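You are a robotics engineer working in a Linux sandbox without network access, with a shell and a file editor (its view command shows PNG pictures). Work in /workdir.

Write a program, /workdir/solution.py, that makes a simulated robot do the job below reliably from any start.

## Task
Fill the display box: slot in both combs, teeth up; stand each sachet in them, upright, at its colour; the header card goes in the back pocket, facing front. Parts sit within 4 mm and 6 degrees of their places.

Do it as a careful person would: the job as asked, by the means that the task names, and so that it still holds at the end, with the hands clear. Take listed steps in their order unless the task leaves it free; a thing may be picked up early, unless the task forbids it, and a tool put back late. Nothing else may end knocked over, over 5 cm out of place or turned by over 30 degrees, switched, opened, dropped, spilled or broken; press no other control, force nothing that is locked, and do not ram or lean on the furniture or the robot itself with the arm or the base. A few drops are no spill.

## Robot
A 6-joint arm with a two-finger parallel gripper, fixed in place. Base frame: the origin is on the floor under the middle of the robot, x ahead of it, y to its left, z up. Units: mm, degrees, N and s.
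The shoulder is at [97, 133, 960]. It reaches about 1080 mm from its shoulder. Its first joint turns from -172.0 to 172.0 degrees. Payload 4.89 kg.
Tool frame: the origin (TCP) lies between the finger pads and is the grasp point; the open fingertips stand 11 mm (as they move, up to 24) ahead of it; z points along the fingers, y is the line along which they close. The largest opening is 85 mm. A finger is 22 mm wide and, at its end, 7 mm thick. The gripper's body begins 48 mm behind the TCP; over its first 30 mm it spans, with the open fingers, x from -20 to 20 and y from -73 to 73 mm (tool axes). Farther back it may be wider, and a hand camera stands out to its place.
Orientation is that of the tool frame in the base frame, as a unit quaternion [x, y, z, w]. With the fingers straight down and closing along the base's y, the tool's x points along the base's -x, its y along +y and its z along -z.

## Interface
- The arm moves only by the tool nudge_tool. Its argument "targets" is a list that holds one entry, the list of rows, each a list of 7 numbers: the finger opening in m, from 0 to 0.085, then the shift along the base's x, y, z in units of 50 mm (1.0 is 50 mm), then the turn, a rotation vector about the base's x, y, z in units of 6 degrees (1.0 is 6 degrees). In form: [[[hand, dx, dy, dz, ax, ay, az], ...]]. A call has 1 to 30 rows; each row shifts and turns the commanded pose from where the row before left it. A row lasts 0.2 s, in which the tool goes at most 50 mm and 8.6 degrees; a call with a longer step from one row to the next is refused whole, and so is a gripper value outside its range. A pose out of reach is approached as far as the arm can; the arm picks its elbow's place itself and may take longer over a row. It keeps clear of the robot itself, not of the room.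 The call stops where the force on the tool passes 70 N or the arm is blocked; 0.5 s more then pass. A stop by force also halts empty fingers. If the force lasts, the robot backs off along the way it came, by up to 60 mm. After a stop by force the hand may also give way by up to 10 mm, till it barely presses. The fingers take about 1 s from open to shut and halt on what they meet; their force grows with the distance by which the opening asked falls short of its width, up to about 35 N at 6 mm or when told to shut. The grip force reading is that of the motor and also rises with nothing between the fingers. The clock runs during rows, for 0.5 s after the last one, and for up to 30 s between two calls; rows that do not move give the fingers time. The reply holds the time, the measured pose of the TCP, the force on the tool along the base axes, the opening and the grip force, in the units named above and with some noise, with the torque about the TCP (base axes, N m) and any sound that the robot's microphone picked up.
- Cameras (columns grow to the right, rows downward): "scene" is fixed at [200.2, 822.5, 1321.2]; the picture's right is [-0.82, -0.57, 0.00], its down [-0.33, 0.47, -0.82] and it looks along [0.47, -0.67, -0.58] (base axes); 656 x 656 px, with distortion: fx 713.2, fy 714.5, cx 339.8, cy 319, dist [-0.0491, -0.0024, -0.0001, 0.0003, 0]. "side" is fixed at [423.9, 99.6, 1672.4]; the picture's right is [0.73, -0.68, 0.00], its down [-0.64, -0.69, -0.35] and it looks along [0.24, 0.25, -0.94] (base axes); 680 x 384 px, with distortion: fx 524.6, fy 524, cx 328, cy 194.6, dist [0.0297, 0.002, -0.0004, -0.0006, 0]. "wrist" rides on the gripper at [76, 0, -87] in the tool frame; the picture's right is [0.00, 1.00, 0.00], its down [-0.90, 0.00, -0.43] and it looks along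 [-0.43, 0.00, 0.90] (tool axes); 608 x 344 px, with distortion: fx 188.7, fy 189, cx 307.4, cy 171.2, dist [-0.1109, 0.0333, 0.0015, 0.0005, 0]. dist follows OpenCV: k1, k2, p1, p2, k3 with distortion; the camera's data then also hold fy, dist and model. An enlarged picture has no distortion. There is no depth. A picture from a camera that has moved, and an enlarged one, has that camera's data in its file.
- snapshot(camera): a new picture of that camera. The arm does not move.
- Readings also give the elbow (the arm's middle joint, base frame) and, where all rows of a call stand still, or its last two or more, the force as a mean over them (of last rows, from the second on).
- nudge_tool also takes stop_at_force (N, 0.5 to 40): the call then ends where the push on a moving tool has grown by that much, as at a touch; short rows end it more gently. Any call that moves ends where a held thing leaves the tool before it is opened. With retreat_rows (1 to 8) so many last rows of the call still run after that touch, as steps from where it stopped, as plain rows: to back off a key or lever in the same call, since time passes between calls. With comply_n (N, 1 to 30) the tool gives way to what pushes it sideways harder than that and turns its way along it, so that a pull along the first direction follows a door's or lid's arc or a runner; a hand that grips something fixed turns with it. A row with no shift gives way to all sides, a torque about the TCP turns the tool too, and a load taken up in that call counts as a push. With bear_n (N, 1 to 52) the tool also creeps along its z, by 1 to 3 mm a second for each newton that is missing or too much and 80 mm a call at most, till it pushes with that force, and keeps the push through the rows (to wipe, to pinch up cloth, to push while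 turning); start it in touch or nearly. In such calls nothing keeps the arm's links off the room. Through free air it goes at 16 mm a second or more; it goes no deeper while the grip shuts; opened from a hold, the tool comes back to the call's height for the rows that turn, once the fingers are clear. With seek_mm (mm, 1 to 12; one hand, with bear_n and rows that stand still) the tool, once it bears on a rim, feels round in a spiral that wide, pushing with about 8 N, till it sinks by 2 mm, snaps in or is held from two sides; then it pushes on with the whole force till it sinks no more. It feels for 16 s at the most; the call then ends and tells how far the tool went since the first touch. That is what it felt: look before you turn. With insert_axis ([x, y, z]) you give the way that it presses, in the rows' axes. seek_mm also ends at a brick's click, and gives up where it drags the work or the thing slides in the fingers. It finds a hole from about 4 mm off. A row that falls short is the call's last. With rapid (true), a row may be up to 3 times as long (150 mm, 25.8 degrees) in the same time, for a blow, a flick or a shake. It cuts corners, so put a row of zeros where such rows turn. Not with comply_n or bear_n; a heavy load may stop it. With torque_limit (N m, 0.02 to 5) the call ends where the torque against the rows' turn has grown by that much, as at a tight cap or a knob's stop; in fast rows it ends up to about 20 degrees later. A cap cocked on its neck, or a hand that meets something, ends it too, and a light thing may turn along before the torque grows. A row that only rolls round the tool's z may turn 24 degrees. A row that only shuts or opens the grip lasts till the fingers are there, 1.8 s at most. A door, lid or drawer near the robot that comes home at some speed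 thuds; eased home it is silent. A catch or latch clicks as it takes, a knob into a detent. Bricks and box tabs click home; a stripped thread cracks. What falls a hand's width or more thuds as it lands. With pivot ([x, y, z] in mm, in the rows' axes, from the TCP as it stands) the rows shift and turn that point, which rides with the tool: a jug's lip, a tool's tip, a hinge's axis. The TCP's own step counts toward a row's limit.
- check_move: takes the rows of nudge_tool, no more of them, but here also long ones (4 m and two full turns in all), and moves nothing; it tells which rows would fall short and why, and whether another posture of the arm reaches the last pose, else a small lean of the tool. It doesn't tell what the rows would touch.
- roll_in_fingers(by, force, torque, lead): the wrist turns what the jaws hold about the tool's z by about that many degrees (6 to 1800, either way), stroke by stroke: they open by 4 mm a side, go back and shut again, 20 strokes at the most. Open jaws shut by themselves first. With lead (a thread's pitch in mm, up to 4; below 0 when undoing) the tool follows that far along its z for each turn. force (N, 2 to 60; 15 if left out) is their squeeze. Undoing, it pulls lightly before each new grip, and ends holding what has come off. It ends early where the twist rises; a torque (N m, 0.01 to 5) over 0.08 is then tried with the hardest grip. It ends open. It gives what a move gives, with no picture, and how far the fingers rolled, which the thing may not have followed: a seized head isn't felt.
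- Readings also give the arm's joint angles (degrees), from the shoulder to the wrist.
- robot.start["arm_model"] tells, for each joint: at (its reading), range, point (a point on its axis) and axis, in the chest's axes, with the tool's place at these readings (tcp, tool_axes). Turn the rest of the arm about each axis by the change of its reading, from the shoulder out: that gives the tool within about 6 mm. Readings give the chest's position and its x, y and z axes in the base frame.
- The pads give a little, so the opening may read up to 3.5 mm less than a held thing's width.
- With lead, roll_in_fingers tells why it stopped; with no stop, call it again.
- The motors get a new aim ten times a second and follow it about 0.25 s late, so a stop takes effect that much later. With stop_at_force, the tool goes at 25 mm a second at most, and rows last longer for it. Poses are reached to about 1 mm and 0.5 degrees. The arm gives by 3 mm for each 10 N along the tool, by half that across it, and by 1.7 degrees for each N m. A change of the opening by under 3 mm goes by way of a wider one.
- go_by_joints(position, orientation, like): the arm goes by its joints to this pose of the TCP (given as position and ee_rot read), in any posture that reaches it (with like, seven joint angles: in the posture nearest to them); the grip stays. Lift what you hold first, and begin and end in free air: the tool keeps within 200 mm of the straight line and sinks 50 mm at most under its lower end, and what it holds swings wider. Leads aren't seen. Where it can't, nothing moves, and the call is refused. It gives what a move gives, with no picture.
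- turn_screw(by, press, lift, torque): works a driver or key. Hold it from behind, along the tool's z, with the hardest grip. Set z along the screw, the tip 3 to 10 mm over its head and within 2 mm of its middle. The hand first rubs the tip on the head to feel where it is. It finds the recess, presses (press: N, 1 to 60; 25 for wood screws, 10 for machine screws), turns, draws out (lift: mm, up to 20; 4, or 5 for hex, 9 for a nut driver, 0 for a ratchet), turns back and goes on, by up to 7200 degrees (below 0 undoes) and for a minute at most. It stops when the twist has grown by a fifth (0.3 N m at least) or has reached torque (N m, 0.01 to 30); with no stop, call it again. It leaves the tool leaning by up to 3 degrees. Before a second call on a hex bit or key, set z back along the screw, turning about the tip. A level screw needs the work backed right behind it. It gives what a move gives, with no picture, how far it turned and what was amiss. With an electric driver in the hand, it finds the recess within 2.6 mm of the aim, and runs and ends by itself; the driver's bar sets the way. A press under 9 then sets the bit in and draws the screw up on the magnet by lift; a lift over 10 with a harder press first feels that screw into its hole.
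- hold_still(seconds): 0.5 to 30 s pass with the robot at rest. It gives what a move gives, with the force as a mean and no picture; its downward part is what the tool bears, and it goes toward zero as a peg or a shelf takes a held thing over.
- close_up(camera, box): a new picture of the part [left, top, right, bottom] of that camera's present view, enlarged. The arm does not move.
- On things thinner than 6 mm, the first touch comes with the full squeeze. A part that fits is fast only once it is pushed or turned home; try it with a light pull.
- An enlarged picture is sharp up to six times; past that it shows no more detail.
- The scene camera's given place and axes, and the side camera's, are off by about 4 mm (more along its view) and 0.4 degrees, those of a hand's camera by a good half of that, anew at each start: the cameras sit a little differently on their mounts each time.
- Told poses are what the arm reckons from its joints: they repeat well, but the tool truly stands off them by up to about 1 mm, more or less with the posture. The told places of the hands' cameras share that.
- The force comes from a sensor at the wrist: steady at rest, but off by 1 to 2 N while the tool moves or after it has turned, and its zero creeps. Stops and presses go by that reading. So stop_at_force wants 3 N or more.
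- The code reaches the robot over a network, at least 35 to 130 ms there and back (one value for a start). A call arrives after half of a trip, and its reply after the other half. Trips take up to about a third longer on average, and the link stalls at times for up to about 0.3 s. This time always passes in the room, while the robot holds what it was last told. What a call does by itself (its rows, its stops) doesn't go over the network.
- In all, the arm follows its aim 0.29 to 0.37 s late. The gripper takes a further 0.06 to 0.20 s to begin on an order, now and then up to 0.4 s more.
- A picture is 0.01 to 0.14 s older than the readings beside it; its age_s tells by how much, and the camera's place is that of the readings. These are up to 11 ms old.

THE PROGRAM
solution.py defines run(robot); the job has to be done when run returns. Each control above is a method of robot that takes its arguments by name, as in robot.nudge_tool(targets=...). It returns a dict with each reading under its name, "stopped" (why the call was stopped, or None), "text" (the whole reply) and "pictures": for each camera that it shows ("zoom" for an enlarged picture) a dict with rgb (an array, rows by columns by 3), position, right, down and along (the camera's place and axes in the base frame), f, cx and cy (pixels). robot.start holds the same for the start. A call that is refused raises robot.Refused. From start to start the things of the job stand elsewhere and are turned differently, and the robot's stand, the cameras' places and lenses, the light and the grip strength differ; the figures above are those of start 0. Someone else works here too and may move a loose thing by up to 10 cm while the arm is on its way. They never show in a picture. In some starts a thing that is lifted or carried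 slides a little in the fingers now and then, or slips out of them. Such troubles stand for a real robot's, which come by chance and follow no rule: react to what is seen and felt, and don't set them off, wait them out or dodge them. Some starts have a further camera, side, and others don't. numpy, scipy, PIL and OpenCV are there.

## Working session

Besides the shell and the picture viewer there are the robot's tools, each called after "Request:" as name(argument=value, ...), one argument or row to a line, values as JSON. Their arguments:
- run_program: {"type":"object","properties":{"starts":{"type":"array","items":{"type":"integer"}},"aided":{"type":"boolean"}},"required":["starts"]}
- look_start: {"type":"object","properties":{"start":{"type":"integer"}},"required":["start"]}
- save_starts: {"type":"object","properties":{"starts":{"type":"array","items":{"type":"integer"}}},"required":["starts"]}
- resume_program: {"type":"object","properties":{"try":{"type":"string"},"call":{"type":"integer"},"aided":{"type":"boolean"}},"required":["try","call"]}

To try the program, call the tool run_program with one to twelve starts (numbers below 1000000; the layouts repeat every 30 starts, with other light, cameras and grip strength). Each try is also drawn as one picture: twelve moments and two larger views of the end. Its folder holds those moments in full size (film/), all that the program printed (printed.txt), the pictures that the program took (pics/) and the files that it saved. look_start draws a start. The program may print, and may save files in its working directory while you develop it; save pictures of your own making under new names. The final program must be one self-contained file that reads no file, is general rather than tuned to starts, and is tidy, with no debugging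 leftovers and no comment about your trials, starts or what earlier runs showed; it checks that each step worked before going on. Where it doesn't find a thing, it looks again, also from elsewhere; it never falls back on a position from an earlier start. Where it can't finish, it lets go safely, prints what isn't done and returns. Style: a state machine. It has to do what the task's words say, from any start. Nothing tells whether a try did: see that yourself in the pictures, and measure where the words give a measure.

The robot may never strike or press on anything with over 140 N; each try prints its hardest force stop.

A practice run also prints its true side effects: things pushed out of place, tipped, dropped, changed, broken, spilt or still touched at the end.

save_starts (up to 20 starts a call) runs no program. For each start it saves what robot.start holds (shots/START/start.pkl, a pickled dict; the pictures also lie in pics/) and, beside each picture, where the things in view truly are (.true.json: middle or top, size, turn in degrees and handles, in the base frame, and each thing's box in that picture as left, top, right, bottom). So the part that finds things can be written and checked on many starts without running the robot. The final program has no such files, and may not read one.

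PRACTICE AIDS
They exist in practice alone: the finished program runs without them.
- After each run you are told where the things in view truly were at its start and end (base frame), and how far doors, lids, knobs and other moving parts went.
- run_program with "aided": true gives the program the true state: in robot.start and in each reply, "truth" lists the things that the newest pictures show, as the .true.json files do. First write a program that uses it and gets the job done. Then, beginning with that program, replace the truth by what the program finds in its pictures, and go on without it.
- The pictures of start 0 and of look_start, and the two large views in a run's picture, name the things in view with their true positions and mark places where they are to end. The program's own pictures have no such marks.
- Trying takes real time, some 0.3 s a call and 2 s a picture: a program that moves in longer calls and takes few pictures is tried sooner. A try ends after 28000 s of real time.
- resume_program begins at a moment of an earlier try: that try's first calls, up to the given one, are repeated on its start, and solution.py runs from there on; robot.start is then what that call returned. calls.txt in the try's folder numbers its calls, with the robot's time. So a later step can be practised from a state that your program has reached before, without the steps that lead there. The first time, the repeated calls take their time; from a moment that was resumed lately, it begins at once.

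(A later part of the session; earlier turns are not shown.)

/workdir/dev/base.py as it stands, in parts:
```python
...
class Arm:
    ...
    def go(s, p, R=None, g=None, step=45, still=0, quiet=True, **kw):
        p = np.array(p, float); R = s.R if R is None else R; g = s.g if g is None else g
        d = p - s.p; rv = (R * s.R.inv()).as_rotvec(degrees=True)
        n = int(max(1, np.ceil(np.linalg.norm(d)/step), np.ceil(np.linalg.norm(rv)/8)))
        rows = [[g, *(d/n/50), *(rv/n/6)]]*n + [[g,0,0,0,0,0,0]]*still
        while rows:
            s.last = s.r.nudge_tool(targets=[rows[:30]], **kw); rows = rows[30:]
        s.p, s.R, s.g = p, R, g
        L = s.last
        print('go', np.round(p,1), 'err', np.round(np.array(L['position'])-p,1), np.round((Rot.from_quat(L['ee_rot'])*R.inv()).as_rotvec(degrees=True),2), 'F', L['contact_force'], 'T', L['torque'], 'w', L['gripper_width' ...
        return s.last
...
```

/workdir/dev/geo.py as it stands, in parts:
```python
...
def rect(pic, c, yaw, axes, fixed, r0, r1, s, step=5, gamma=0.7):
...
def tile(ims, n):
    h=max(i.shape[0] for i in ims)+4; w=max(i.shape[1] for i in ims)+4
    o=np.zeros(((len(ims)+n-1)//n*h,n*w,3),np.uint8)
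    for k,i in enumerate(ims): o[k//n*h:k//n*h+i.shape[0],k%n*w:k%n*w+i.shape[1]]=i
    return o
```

```bash
cd /workdir; for s in 1 2 3 4 16 12; do echo "== $s"; grep -E "HELD" runs/008_start$s/printed.txt | sed 's/HELD //; s/ sachet//; s/card //; s/\[[0-9.]*, [0-9.]*\]$//' | paste - - | awk '{$1="";print}' | sed 's/over [a-z]* /-> /; s/  */ /g' | cut -c1-120 | awk '{printf "%s;", $0} END {print ""}' | sed 's/yaw 0.0//g; s/tilt 0//g; s/  */ /g'; grep -E "MOVED" runs/008_start$s/printed.txt | grep -v "776.0\] .* -> .*776.0" | head -8| cut -c1-120; grep -c "out of reach" runs/008_start$s/printed.txt;  grep PLACED runs/008_start$s/printed.txt | awk '{printf "%s ", $NF} END {print ""}'; done
```

```text
== 1
 comb [ 0.9 0.2 25. ] -> [ 0.8 0.6 25.2] ; comb [ 0.3 -0. 21.6] -> [-0. 0.1 21.6] ; mint [-0.5 0.4 38.9] -> [-0.5 0.2 38.5] ; mint [-0.2 0.2 38.5] -> [-0.4 0.2 38.4] ; mint [ 1.2 0.7 38.6] -> [ 1.6 0.3 38.2] ; mint [-0.9 0.9 38.8] -> [-0.1 0.5 39. ] ; chamomile [ 0.2 0.4 38.7] -> [ 0.4 0.4 39.1] ; chamomile [ 0.1 0.5 38.3] -> [ 0. 0.7 38.5] yaw 1.0 ; chamomile [ 0.2 0.7 38.9] -> [ 0.8 0. 38.4] ; hibiscus [ 0.3 0.4 38.6] -> [ 0.3 0.3 38.6] ; hibiscus [ 0.2 0.2 38.7] -> [-0. -0.4 38.5] ; hibiscus [ 1.2 0.5 38.3] -> [ 1.3 0.6 38.6] ; header [-0.2 0.1 65.4] -> [-0.4 0. 65.9] yaw -2.0 tilt 1;
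MOVED display box [833.0, 386.0, 748.0] -47.0 0 -> [832.0, 388.0, 748.0] -47.0 0
MOVED display box [832.0, 388.0, 748.0] -47.0 0 -> [830.0, 390.0, 748.0] -47.0 0
MOVED card comb [851.0, 405.0, 770.0] -47.0 8 -> [850.0, 407.0, 768.0] -47.0 7
MOVED card comb [807.0, 365.0, 745.0] -47.0 0 -> [806.0, 367.0, 745.0] -47.0 0
MOVED display box [830.0, 390.0, 748.0] -47.0 0 -> [829.0, 392.0, 748.0] -47.0 0
MOVED card comb [850.0, 407.0, 768.0] -47.0 7 -> [848.0, 409.0, 768.0] -47.0 7
MOVED card comb [806.0, 367.0, 745.0] -47.0 0 -> [804.0, 369.0, 745.0] -47.0 0
MOVED display box [829.0, 392.0, 748.0] -47.0 0 -> [828.0, 394.0, 748.0] -47.0 0
7
8 0 0 3 0 0 5 0 0 3 0 4 
== 2
 comb [ 0.1 -0.7 22. ] -> [ 0. -0.4 21.5] ; comb [-0.3 0.1 21.4] -> [ 0. 0. 21.8] ; mint [-1.3 0.5 38.8] -> [-0.1 1. 39.3] ; mint [ 0.3 1.1 38.4] -> [ 0.1 0.6 38.7] ; mint [ 1.1 0.6 38. ] -> [ 0.8 0.1 39. ] ; chamomile [-0.2 0.4 38.7] -> [-0.2 0.5 38.8] ; chamomile [-0.3 0.1 38.2] -> [ 0.1 0.7 38.6] ; chamomile [-0.6 0.6 39. ] -> [-0.5 0.6 38.5] ; hibiscus [ 1. 0.1 39.2] -> [ 1.2 1.1 39.2] ; hibiscus [ 0.4 0.6 38.4] -> [-0.6 0.5 38.9] ; hibiscus [-0. 0.3 39.1] -> [-0.9 0.9 38.6] ; header [ 0. -0.3 64.5] -> [-0.2 0.3 65.2] ;
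MOVED card comb [784.0, 451.0, 745.0] -43.0 0 -> [783.0, 453.0, 745.0] -43.0 0
1
0 0 0 0 5 0 3 3 0 0 0 2 
== 3
 comb [-0.6 0. 21.6] -> [-1.3 -0.1 21.4] ; comb [ 0.7 0.1 22.3] -> [ 0. -0.2 21.7] ; mint [ 0.3 0. 38.9] -> [-0. -0.2 38.8] ; mint [ 0.8 -0.2 38.4] -> [-0.4 -0.3 38.9] ; mint [ 0.2 -0.2 38.9] -> [ 0.6 0.4 38.4] ; chamomile [-0.2 0.1 38.8] -> [-0.6 0.1 38.5] ; chamomile [-0.3 0.1 38.8] -> [-1.1 -0.2 39. ] ; chamomile [-0.4 -0.1 38.7] -> [ 0.3 -0.2 38.5] ; hibiscus [ 0.6 0.1 39. ] -> [ 0.4 -0.1 38.7] ; hibiscus [-0.1 -0.3 39.1] -> [-0.6 0.1 39.1] ; hibiscus [ 0.8 0.3 38.7] -> [ 1.2 0.1 38.6] ; header [ 0.4 -0.5 64.9] -> [ 0.7 -0.3 65.6] ;
0
0 0 0 3 0 0 5 0 3 0 0 2 
== 4
 comb [-0. -0.3 21.6] -> [-0.5 0.1 21.3] ; comb [ 0. 0. 21.9] -> [-0.1 -0.6 21.5] ; mint [-1. 0.3 39.7] -> [-0.5 0. 41.2] ; mint [-0.2 0.4 38.3] -> [-0.7 0.1 38.1] ; mint [ 3.6 -33.6 123.8] -> [ 35.5 -289.3 92.3] yaw 10.0 ; chamomile [ 0.6 1.1 68.8] -> [109.4 169.2 92.6] yaw 10.0 ; chamomile [-0.1 -0. 39.6] -> [-0. 0.1 41.3] ; chamomile [-0.1 0.2 38.8] -> [ 0.3 0. 37.8] ; hibiscus [ 1.4 0.2 39.2] -> [ 1.5 0. 38.4] ; hibiscus [ 0.5 0.5 39. ] -> [ 0.4 0.1 38.8] ; hibiscus [ 0.1 -0.4 38.7] -> [ 0.4 0. 39.2] ; header [-0.6 -0.4 65.3] -> [ 2.2 1.1 65.2] tilt 5;
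MOVED mint sachet [760.0, 427.0, 776.0] 46.0 0 -> [764.0, 430.0, 783.0] 46.0 15
MOVED mint sachet [775.0, 412.0, 776.0] 46.0 0 -> [780.0, 415.0, 784.0] 45.0 16
MOVED display box [824.0, 370.0, 748.0] -44.0 0 -> [809.0, 353.0, 748.0] -41.0 0
MOVED card comb [842.0, 388.0, 745.0] -44.0 0 -> [826.0, 373.0, 745.0] -41.0 0
MOVED card comb [800.0, 345.0, 745.0] -44.0 0 -> [787.0, 328.0, 745.0] -41.0 0
MOVED mint sachet [764.0, 430.0, 783.0] 46.0 15 -> [741.0, 408.0, 776.0] 49.0 0
MOVED mint sachet [780.0, 415.0, 784.0] 45.0 16 -> [760.0, 397.0, 786.0] 49.0 18
13
0 0 0 0 0 5 0 0 3 11 
== 16
 comb [ 0.4 0.3 21.5] -> [-0.1 0.5 24.3] ; comb [ 0.2 0.7 27.8] -> [ 0.6 0.7 27.3] ; mint [-0.1 0.7 39.3] -> [-0.5 -0.1 39.5] ; mint [-0.6 -0.2 38.9] -> [-0.5 -0.1 38.6] ; mint [ 0.3 -0.1 38.7] -> [-0. 0.4 40.7] ; chamomile [-0.5 0.1 38.4] -> [-0.1 0.7 41.4] ; chamomile [ 0.4 0.3 38.8] -> [-0.2 -0.4 38.7] ; chamomile [ 0.5 0.5 38.7] -> [-0.2 0.6 39.1] ; hibiscus [ 0.5 0.5 38.5] -> [ 0.3 -0.6 38.6] ; hibiscus [-0.7 -0.2 39. ] -> [-0.1 0.5 38.6] ; hibiscus [ 0.6 -0.3 38.6] -> [ 0.5 0.2 38.6] ; header [-0.3 0.1 67.5] -> [-0.4 -0.4 73.7] ;
2
0 0 0 3 0 0 0 0 0 0 0 2 
== 12
 comb [ 0.2 0. 21.3] -> [-0.8 -0.2 21.9] ; comb [-0.8 -0.1 22. ] -> [-1.1 0.3 21. ] ; mint [ 1.2 -0.9 39.4] -> [ 1.2 -0.2 39.9] ; mint [ 0.3 0.5 38.7] -> [ 1.5 -0.7 38.8] tilt 1; mint [-0.5 -0.4 38.3] -> [-0. -0.5 38.8] ; chamomile [ 1.1 -0. 38.5] -> [ 0.8 -0.5 38.7] ; chamomile [ 0. -0.4 38.8] -> [ 0.4 -0.3 38.8] ; chamomile [-0.4 0. 38.8] -> [ 0.6 -0.2 39.1] ; hibiscus [-0.1 -1.1 38.3] -> [-0.1 -1.3 38.5] ; hibiscus [ 0.4 -0.3 38.6] -> [ 1.2 -0.8 38.5] ; hibiscus [ 1. -0.1 39. ] -> [ 1. -0.2 38.6] ; header [ 0.2 0.2 66. ] -> [-0.8 0.4 65.7] ;
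MOVED card rack [647.0, 564.0, 733.0] 37.0 0 -> [649.0, 565.0, 733.0] 37.0 0
0
0 0 0 3 4 0 0 5 0 5 0 1 
```

```bash
cd /workdir; grep -n "" runs/008_start1/printed.txt | sed -n '16,30p' | cut -c1-150; echo; grep -n "HELD lifted chamomile" runs/008_start4/printed.txt | head -1; n=$(grep -n "HELD lifted chamomile" runs/008_start4/printed.txt | head -1 | cut -d: -f1); sed -n "$((n-26)),$((n+8))p" runs/008_start4/printed.txt | cut -c1-170 | grep -v trim
```

```text
16:  go lift [701.3 253.4 797. ] err [ 0.4 -1.2  0.2] [ 0.    0.   -0.16] F [1.8, -0.7, -0.6] w 4.1 20.6 None 37.8 []
17:  go lift [701.3 253.4 880. ] err [ 0.2 -1.1  0. ] [-0.11  0.04 -0.16] F [1.8, -0.8, -1.1] w 4.1 20.9 None 39.4 []
18:HELD lifted card comb [ 0.9  0.2 25. ] yaw 0.0 tilt 0 [834.0, 877.0]
19:  go  [701.3 253.4 880. ] err [ 0.2 -1.1 -0.1] [-0.11  0.04 -0.16] F [2.0, -0.8, -1.1] w 4.1 20.2 None 40.6 ['mean force: [2.14, -0.76, -0.96]']
20:  go carry [851.7 403.5 880. ] err [ 0.2 -0.9  0.4] [-0.26 -0.01  0.23] F [1.7, -0.9, -0.7] w 4.1 20.5 None 42.6 []
21:  go low [851.7 403.5 822. ] err [ 0.4 -1.4  0.2] [-0.26 -0.01  0.23] F [1.8, -1.2, 0.0] w 4.1 20.6 None 44.2 ['mean force: [2.33, -0.98, -0.73]']
22:HELD over card comb [ 0.8  0.6 25.2] yaw 0.0 tilt 0 [776.0, 819.0]
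23:  go  trim -0.4 1.4 [851.3 404.8 822. ] err [ 0.2 -1.7  0.2] [-0.26 -0.01  0.23] F [2.0, -1.2, -0.7] w 4.1 21.1 None 45.7 []
24:  go  trim 0.2 0.4 [851.6 405.2 822. ] err [ 0.7 -1.6  0.1] [-0.26 -0.01  0.23] F [1.9, -0.7, -0.4] w 4.1 20.1 None 47.0 []
25:  go  trim -0.6 -0.1 [851. 405. 822.] err [ 0.3 -0.9  0. ] [-0.26 -0.01  0.23] F [2.1, -1.1, -0.7] w 4.1 20.7 None 48.2 []
26:  go insert [851. 405. 764.] err [ 0.5 -1.3 30.3] [0.09 0.21 0.23] F [1.1, 0.0, 1.2] w 4.1 21.1 stopped in row 8: the force on the tool changed by 
27:  go open [851.5 403.7 794.3] err [-0.1  0.   0. ] [-0.18 -0.42 -0.29] F [-0.1, 0.2, 0.3] w 13.9 0.1 None 52.8 ['mean force: [0.11, 0.19, 0.31]']
28:  go leave [851.5 403.7 844.3] err [-0.5  0.   0.8] [-0.08 -0.47 -0.29] F [-0.3, 0.1, -0.1] w 13.9 0.0 None 54.4 []
29:MOVED display box [833.0, 386.0, 748.0] -47.0 0 -> [832.0, 388.0, 748.0] -47.0 0
30:PLACED card comb [ 0.5 25.5 50. ] 0.0 8

115:HELD lifted chamomile sachet [ 0.6  1.1 68.8] yaw 0.0 tilt 0 [724.0, 804.0]
  go  [976. 172. 900.] err [-32.1  36.4  -0.3] [ 0.27 -0.51 -1.74] F [-0.1, -0.4, -0.5] w 22.0 0.1 None 132.4 ['out of reach, approached as far as the arm can: row 7 (row
  go hover [976. 172. 853.] err [-28.1  30.2  39. ] [ 0.17 -0.56 -1.08] F [-0.9, -0.3, -0.4] w 22.0 0.1 None 133.3 ['out of reach, approached as far as the arm can: row 1
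  go down [951.1 193.8 841. ] err [ 0.   0.6 -0.7] [-0.3  -0.16 -0.21] F [0.0, -0.7, -0.1] w 22.0 0.1 None 137.6 []
  go close [951.1 193.8 841. ] err [ 0.1  0.5 -0.5] [-0.3  -0.16 -0.21] F [-1.1, -1.0, 0.3] w 0.0 33.1 None 139.5 ['mean force: [-0.66, -0.87, 0.04]']
  go lift [951.1 193.8 871. ] err [-0.2  0.3 -1. ] [-0.3  -0.16 -0.21] F [-0.5, -0.9, -0.7] w 0.0 32.4 None 140.8 []
  go lift [951.1 193.8 950. ] err [ -1.6   0.5 -62.4] [-0.2  -0.36 -0.21] F [-0.5, -0.5, -0.6] w 0.0 32.9 None 141.8 ['out of reach, approached as far as the arm can: row
HELD lifted mint sachet [  3.6 -33.6 123.8] yaw 0.0 tilt 0 [724.0, 804.0]
  go  [949.5 194.3 950. ] err [ -1.1  -1.1 -51.5] [ 0.17 -0.56 -0.21] F [-0.7, -0.5, -0.8] w 0.0 32.5 None 142.7 ['out of reach, approached as far as the arm can: row 1 (
  go carry [790.2 396.6 950. ] err [-0.2  0.5 -0.3] [-0.17 -0.2   0.41] F [0.6, -0.3, 0.2] w 0.0 33.3 None 144.9 []
  go low [790.2 396.6 856. ] err [ 0.3  0.4 -0.3] [-0.11 -0.04  0.52] F [-0.1, -0.8, 0.6] w 0.0 33.4 None 146.6 ['mean force: [0.39, -0.38, -0.11]']
HELD over mint sachet [  35.5 -289.3   92.3] yaw 10.0 tilt 0 [724.0, 804.0]
LOST? {'name': 'mint sachet', 'centre': [976.0, 172.0, 764.0], 'size': [115.0, 5.0, 80.0], 'yaw': 56.0, 'tilt': 0, 'foot_top_z': [724.0, 804.0], 'held': True}
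  go  [790.2 396.6 950. ] err [ 0.4  0.5 -0.4] [-0.11 -0.04  0.52] F [0.0, 0.1, -0.2] w 22.0 0.1 None 148.1 []
  go  [790.2 396.6 950. ] err [ 0.3  0.4 -0.3] [-0.11 -0.04  0.52] F [-0.1, 0.0, 0.0] w 22.0 0.0 None 149.0 ['mean force: [-0.07, -0.12, -0.05]']
  go  [608. 420. 900.] err [ 0.6  0.5 -0.6] [ 0.16 -0.3  -0.05] F [-0.9, -0.4, -0.1] w 22.0 0.0 None 150.7 []
  go hover [608. 420. 853.] err [-0.1  0.5 -0.3] [ 0.11 -0.2  -0.05] F [-0.8, -0.8, 0.6] w 22.0 0.0 None 152.2 ['mean force: [-0.54, -0.48, 0.01]']
  go down [608.3 419.4 803. ] err [ 0.7  0.5 -0.7] [ 0.11 -0.2  -0.05] F [-0.1, -0.5, 0.2] w 22.0 0.0 None 157.0 []
  go close [608.3 419.4 803. ] err [0.5 0.2 0. ] [ 0.11 -0.2  -0.05] F [-0.6, -0.8, -0.9] w 5.2 38.0 None 159.1 ['mean force: [-0.54, -0.69, -0.57]']
  go lift [608.3 419.4 833. ] err [ 0.7  0.5 -0.4] [ 0.11 -0.2  -0.05] F [-0.5, -0.4, -0.9] w 0.0 32.7 None 160.4 []
  go lift [608.3 419.4 950. ] err [   0.7    0.4 -117.2] [ 0.11 -0.2  -0.05] F [-0.2, -0.5, 0.3] w 0.0 32.9 stopped in row 1: the held thing left the tool; the commanded 
HELD lifted chamomile sachet [ 0.6  1.1 68.8] yaw 0.0 tilt 0 [724.0, 804.0]
  go  [609.  419.8 950. ] err [ 0.2 -0.1  0.1] [ 0.16 -0.3  -0.05] F [-0.8, -0.8, -0.7] w 0.0 33.2 None 162.5 []
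  go carry [805.5 381.7 950. ] err [ 0.3 -0.1  0. ] [-0.09  0.21  0.16] F [-0.1, -0.3, 0.4] w 0.0 33.2 None 164.5 []
  go low [805.5 381.7 856. ] err [0.5 0.1 0.3] [-0.04  0.11  0.16] F [0.1, 0.3, -0.3] w 0.0 33.4 None 166.2 ['mean force: [0.7, 0.26, -0.46]']
HELD over chamomile sachet [109.4 169.2  92.6] yaw 10.0 tilt 0 [724.0, 804.0]
LOST? {'name': 'chamomile sachet', 'centre': [608.0, 420.0, 764.0], 'size': [115.0, 5.0, 80.0], 'yaw': 56.0, 'tilt': 0, 'foot_top_z': [724.0, 804.0], 'held': True}
  go  [805.5 381.7 950. ] err [-0.4  0.1  0.4] [-0.04  0.11  0.16] F [0.1, -0.6, -0.5] w 22.0 0.1 None 167.6 []
  go  [805.5 381.7 950. ] err [-0.   0.1  0.3] [-0.04  0.11  0.16] F [0.3, -0.7, -0.9] w 22.0 0.0 None 168.5 ['mean force: [0.3, -0.46, -0.83]']
  go  [950. 189. 900.] err [-2.   0.1 -0.5] [ 0.22 -0.4   0.05] F [-0.7, -0.9, -0.4] w 22.0 0.0 None 171.4 []
```

```bash
cd /workdir; cat > dev/reach.py <<'E'
import numpy as np, json, glob
from scipy.spatial.transform import Rotation as Rot
def down(yaw, pitch=0.0):
    return (Rot.from_euler('z', yaw, degrees=True) * Rot.from_euler('y', -pitch, degrees=True) * Rot.from_quat([0,1,0,0])).as_matrix()
def stretch(p, R):
    w = np.array(p) - 242*R[:,2] - [60,0,960]
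    q1 = np.arctan2(w[1], w[0]) - np.arcsin(133/np.hypot(w[0], w[1]))
    a = np.array([-np.sin(q1), np.cos(q1), 0]); d = np.cross(R[:,2], a); d /= np.linalg.norm(d)
    if d @ w < 0: d = -d
    return np.linalg.norm(w - 133*a - 100*d)
def u(y): return np.array([np.cos(np.radians(y)), np.sin(np.radians(y)), 0])
def wrap(a, mid, per=180): return (a-mid+per/2) % per - per/2 + mid
if __name__ == '__main__':
  for s in range(30):
    th={}
    for f in glob.glob(f'shots/{s}/pics/*.true.json'):
        for t in json.load(open(f))['things']: th[(t['name'],tuple(t['centre']))]=t
    th=list(th.values()); b=[t for t in th if t['name']=='display box'][0]
    B=lambda x,y,z: np.array([*b['centre'][:2],0])+x*u(b['yaw'])+y*u(b['yaw']+90)+[0,0,z]
    def need(p, yaw, off):
        for a in range(0,91,5):
            if stretch(p-off*u(yaw), down(yaw,a))<=808: return a
        return 99
    sy=wrap(b['yaw']+90,45); cy=wrap(b['yaw'],-45)
    print(s,'sachet pick',max(need(np.array([*t['centre'][:2],900]),wrap(t['yaw'],45),0) for t in th if t['name'].endswith('sachet')),
      'place',[need(B(x,-4,910),sy,0) for x in (-86,0,86)],
      'comb',[need(B(0,25,825),cy,o) for o in (0,43,86)], 'card',[need(B(0,61,925),cy,o) for o in (0,30,60)],
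      'card pick',[need(np.array([*t['centre'][:2],925]),wrap(t['yaw'],-45),0) for t in th if t['name']=='header card'])
E
python3 dev/reach.py
cat > dev/explore3.py <<'E'
def run(robot):
    import builtins
    out = {}
    a = Arm(robot); I = robot.start['pictures']['scene']
    P = np.array([560., 380, 1000]); d = P - I['position']; az = np.degrees(np.arctan2(d[1], d[0]))
    def shot(tag):
        q = P + [0,0,70] - I['position']; z = q@I['along']; u, v = I['cx']+I['f']*(q@I['right'])/z, I['cy']+I['f']*(q@I['down'])/z
        h = 170*I['f']/z
        r = robot.close_up(camera='scene', box=[int(max(0,u-h)), int(max(0,v-h)), int(min(656,u+h)), int(min(656,v+h))])
        a.shots.append(dict(tag=tag, pic=r['pictures']['zoom'], p=np.array(a.last['position']), q=np.array(a.last['ee_rot']), j=a.last['joint angles']))
    P = I['position'] + 620*I['along'] ; P[2] = 930
    d = P - I['position']; az = np.degrees(np.arctan2(d[1], d[0]))
    a.go(P+[0,0,100]); a.go(P, down(az), g=0.004, still=5); shot('along 4')
    a.go(P, g=0.022, still=5); shot('along 22')
    a.go(P, g=0.085, still=7); shot('along 85')
    a.go(P, down(az+90), g=0.004, still=5); shot('across 4')
    for g in (0.004, 0.022, 0.05, 0.085):
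        a.go(P, g=g, still=7); r = robot.close_up(camera='wrist', box=[0,0,608,344]); a.shots.append(dict(tag='w%g'%g, pic=r['pictures']['zoom'], p=np.array(a.last['position']), q=np.array(a.last['ee_rot'])))
    pickle.dump(a.shots, open('geo.pkl','wb'))
E
cat dev/base.py dev/explore3.py | sed "s/^        print('go'/        if 0: print('go'/" > solution.py
```

```text
0 sachet pick 0 place [0, 0, 0] comb [0, 0, 0] card [0, 0, 0] card pick [0]
1 sachet pick 0 place [0, 0, 0] comb [0, 0, 0] card [30, 25, 20] card pick [0]
2 sachet pick 5 place [0, 0, 0] comb [0, 0, 0] card [0, 0, 0] card pick [0]
3 sachet pick 0 place [0, 0, 0] comb [0, 0, 0] card [0, 0, 0] card pick [0]
4 sachet pick 15 place [0, 0, 0] comb [0, 0, 0] card [15, 5, 0] card pick [0]
5 sachet pick 5 place [0, 5, 15] comb [25, 15, 5] card [99, 99, 99] card pick [0]
6 sachet pick 0 place [0, 0, 0] comb [0, 0, 0] card [15, 10, 5] card pick [0]
7 sachet pick 0 place [0, 0, 0] comb [0, 0, 0] card [0, 0, 0] card pick [0]
8 sachet pick 0 place [0, 0, 0] comb [0, 0, 0] card [0, 0, 0] card pick [0]
9 sachet pick 0 place [0, 0, 0] comb [0, 0, 0] card [0, 0, 0] card pick [0]
10 sachet pick 0 place [0, 0, 0] comb [0, 0, 0] card [0, 0, 0] card pick [0]
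11 sachet pick 0 place [0, 0, 5] comb [5, 0, 0] card [99, 99, 99] card pick [99]
12 sachet pick 0 place [0, 0, 0] comb [0, 0, 0] card [0, 0, 0] card pick [0]
13 sachet pick 0 place [5, 15, 25] comb [35, 25, 15] card [99, 99, 99] card pick [99]
14 sachet pick 0 place [0, 0, 0] comb [0, 0, 0] card [0, 0, 0] card pick [0]
15 sachet pick 0 place [0, 0, 5] comb [0, 0, 0] card [20, 10, 5] card pick [0]
16 sachet pick 0 place [5, 0, 0] comb [0, 0, 0] card [0, 0, 0] card pick [0]
17 sachet pick 0 place [0, 0, 0] comb [0, 0, 0] card [0, 0, 0] card pick [0]
18 sachet pick 5 place [0, 0, 5] comb [0, 0, 0] card [99, 99, 99] card pick [99]
19 sachet pick 0 place [0, 0, 0] comb [0, 0, 0] card [0, 0, 0] card pick [0]
20 sachet pick 5 place [0, 0, 5] comb [0, 0, 0] card [25, 20, 15] card pick [0]
21 sachet pick 0 place [0, 0, 0] comb [0, 0, 0] card [25, 20, 15] card pick [0]
22 sachet pick 25 place [0, 0, 0] comb [0, 0, 0] card [30, 25, 20] card pick [0]
23 sachet pick 5 place [0, 0, 0] comb [0, 0, 0] card [0, 0, 0] card pick [0]
24 sachet pick 0 place [0, 0, 0] comb [0, 0, 0] card [10, 0, 0] card pick [0]
25 sachet pick 0 place [0, 0, 0] comb [0, 0, 0] card [0, 0, 0] card pick [0]
26 sachet pick 0 place [0, 0, 0] comb [0, 0, 0] card [0, 0, 0] card pick [0]
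27 sachet pick 0 place [0, 0, 0] comb [0, 0, 0] card [0, 0, 0] card pick [0]
28 sachet pick 15 place [0, 0, 0] comb [0, 0, 0] card [0, 0, 0] card pick [0]
29 sachet pick 0 place [0, 0, 0] comb [0, 0, 0] card [0, 0, 0] card pick [0]
```

Request:
run_program(
  starts=[0],
  aided=true,
)

```text
start 0: the program ran to its end; ended at 28 s after 17 calls; force stops 0; side effects: none; picture: runs/009_start0/film.png
truly, at the start (base frame, mm): display box middle [722.0, 360.0, 748.0], turned -44.0 degrees; card comb middle [620.0, 260.0, 745.0], turned -46.0 degrees; card comb middle [646.0, 286.0, 745.0], turned -46.0 degrees; mint sachet middle [792.0, 175.0, 764.0], turned 46.0 degrees; mint sachet middle [507.0, 503.0, 764.0], turned 31.0 degrees; mint sachet middle [859.0, 110.0, 764.0], turned 46.0 degrees; chamomile sachet middle [539.0, 449.0, 764.0], turned 31.0 degrees; chamomile sachet middle [837.0, 132.0, 764.0], turned 46.0 degrees; chamomile sachet middle [491.0, 529.0, 764.0], turned 31.0 degrees; hibiscus sachet middle [815.0, 153.0, 764.0], turned 46.0 degrees; hibiscus sachet middle [523.0, 476.0, 764.0], turned 31.0 degrees; hibiscus sachet middle [555.0, 423.0, 764.0], turned 31.0 degrees; header card middle [599.0, 570.0, 791.0], turned -60.0 degrees; comb rack middle [633.0, 273.0, 728.0], turned 44.0 degrees
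truly, at the end (base frame, mm): display box middle [722.0, 360.0, 748.0], turned -44.0 degrees; card comb middle [620.0, 260.0, 745.0], turned -46.0 degrees; card comb middle [646.0, 286.0, 745.0], turned -46.0 degrees; mint sachet middle [792.0, 175.0, 764.0], turned 46.0 degrees; mint sachet middle [507.0, 503.0, 764.0], turned 31.0 degrees; mint sachet middle [859.0, 110.0, 764.0], turned 46.0 degrees; chamomile sachet middle [539.0, 449.0, 764.0], turned 31.0 degrees; chamomile sachet middle [837.0, 132.0, 764.0], turned 46.0 degrees; chamomile sachet middle [491.0, 529.0, 764.0], turned 31.0 degrees; hibiscus sachet middle [815.0, 153.0, 764.0], turned 46.0 degrees; hibiscus sachet middle [523.0, 476.0, 764.0], turned 31.0 degrees; hibiscus sachet middle [555.0, 423.0, 764.0], turned 31.0 degrees; header card middle [599.0, 570.0, 791.0], turned -60.0 degrees; sachet rack middle [523.0, 476.0, 734.0], turned -59.0 degrees; card rack middle [597.0, 570.0, 733.0], turned 30.0 degrees; comb rack middle [633.0, 273.0, 728.0], turned 44.0 degrees
```

```bash
cd /workdir; cat > dev/reach2.py <<'E'
import sys; sys.path.insert(0,'dev')
from reach import *
for s in range(30):
    th={}
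    for f in glob.glob(f'shots/{s}/pics/*.true.json'):
        for t in json.load(open(f))['things']: th[(t['name'],tuple(t['centre']))]=t
    th=list(th.values()); b=[t for t in th if t['name']=='display box'][0]; c=[t for t in th if t['name']=='header card'][0]
    def best(dx,dy,dyaw,z,off=55,amax=45):
        y=b['yaw']; p=np.array([*b['centre'][:2],z])+dx*u(y)+dy*u(y+90)+61*u(y+dyaw+90); cy=wrap(y+dyaw,-45)
        return min((round(stretch(p-off*u(cy),down(cy,a))),a) for a in range(0,amax+1,5))
    def pick(z,off=55):
        cy=wrap(c['yaw'],-45); return [round(stretch(np.array([*c['centre'][:2],z])-off*u(cy),down(cy,a))) for a in (0,15,30,45)]
    if best(0,0,0,953,0,0)[0]>805 or pick(900,0)[0]>805:
        print(s,'z953 centre',best(0,0,0,953,0,0),'z953',best(0,0,0,953),'z905',best(0,0,0,905),'| pull25',best(0,-25,0,905),'pull45',best(0,-45,0,905),best(0,-45,0,953),'turn-15',best(0,0,-15,905),'| pick885',pick(885,0),pick(885))
E
python3 dev/reach2.py; cat > dev/m2.py <<'E'
from geo import *
S = pickle.load(open('/workdir/runs/009_start0/geo.pkl','rb'))
ims=[]
for s,ax in zip(S[:4],(1,1,1,0)):
    R=Rot.from_quat(s['q']).as_matrix(); yaw=np.degrees(np.arctan2(R[1,0],R[0,0]))
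    z0=s['p'][2]-720
    pic=dict(s['pic']); pic['position']=pic['position']-[0,0,z0]
    ims.append(rect(pic,s['p'][:2],yaw,(ax,2),0,(-125,125) if ax==0 else (-90,90),(-50,200),2.4,step=20))
w=[s['pic']['rgb'][...,::-1] for s in S[4:]]
w=[(255*(i/255.)**0.6).astype(np.uint8) for i in w]
cv2.imwrite('/workdir/pics/a.jpg',tile([np.hstack(ims),np.hstack([w[0],w[1],w[3]])],1)[:960])
E
cd dev; python3 m2.py
```

```text
1 z953 centre (846, 0) z953 (795, 45) z905 (787, 45) | pull25 (762, 45) pull45 (742, 45) (750, 45) turn-15 (837, 0) | pick885 [693, 710, 729, 749] [709, 731, 753, 777]
2 z953 centre (812, 0) z953 (765, 45) z905 (757, 45) | pull25 (732, 45) pull45 (712, 45) (720, 45) turn-15 (803, 0) | pick885 [765, 768, 772, 778] [769, 776, 784, 794]
4 z953 centre (831, 0) z953 (766, 45) z905 (758, 45) | pull25 (733, 45) pull45 (714, 45) (721, 45) turn-15 (816, 25) | pick885 [710, 681, 657, 641] [688, 663, 642, 629]
5 z953 centre (892, 0) z953 (835, 45) z905 (828, 45) | pull25 (803, 45) pull45 (783, 45) (790, 45) turn-15 (882, 0) | pick885 [790, 775, 763, 754] [779, 768, 759, 753]
6 z953 centre (832, 0) z953 (784, 45) z905 (776, 45) | pull25 (751, 45) pull45 (731, 45) (739, 45) turn-15 (822, 0) | pick885 [722, 710, 700, 694] [714, 706, 700, 697]
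11 z953 centre (869, 0) z953 (834, 45) z905 (826, 45) | pull25 (801, 45) pull45 (781, 45) (789, 45) turn-15 (863, 0) | pick885 [817, 815, 816, 818] [817, 820, 824, 829]
12 z953 centre (806, 0) z953 (751, 45) z905 (743, 45) | pull25 (718, 45) pull45 (698, 45) (706, 45) turn-15 (796, 0) | pick885 [724, 732, 742, 752] [732, 745, 758, 773]
13 z953 centre (918, 0) z953 (826, 45) z905 (820, 45) | pull25 (796, 45) pull45 (777, 45) (783, 45) turn-15 (878, 45) | pick885 [814, 809, 807, 806] [812, 811, 813, 815]
15 z953 centre (844, 0) z953 (760, 45) z905 (753, 45) | pull25 (728, 45) pull45 (709, 45) (716, 45) turn-15 (811, 45) | pick885 [777, 783, 791, 799] [784, 794, 805, 817]
18 z953 centre (868, 0) z953 (835, 45) z905 (828, 45) | pull25 (803, 45) pull45 (783, 45) (791, 45) turn-15 (862, 0) | pick885 [833, 842, 851, 862] [842, 854, 868, 882]
20 z953 centre (851, 0) z953 (783, 45) z905 (775, 45) | pull25 (751, 45) pull45 (731, 45) (738, 45) turn-15 (834, 30) | pick885 [747, 732, 720, 713] [736, 726, 718, 713]
21 z953 centre (844, 0) z953 (787, 45) z905 (779, 45) | pull25 (754, 45) pull45 (734, 45) (742, 45) turn-15 (833, 0) | pick885 [783, 765, 750, 740] [770, 755, 744, 736]
22 z953 centre (849, 0) z953 (793, 45) z905 (786, 45) | pull25 (761, 45) pull45 (741, 45) (749, 45) turn-15 (839, 0) | pick885 [739, 727, 718, 713] [731, 724, 719, 716]
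23 z953 centre (808, 0) z953 (748, 45) z905 (740, 45) | pull25 (715, 45) pull45 (695, 45) (703, 45) turn-15 (796, 5) | pick885 [700, 675, 654, 640] [681, 660, 643, 632]
24 z953 centre (822, 0) z953 (774, 45) z905 (766, 45) | pull25 (741, 45) pull45 (721, 45) (729, 45) turn-15 (812, 0) | pick885 [779, 771, 765, 762] [774, 770, 768, 769]
28 z953 centre (809, 0) z953 (769, 45) z905 (760, 45) | pull25 (735, 45) pull45 (715, 45) (724, 45) turn-15 (800, 0) | pick885 [784, 791, 799, 808] [791, 802, 814, 827]
```

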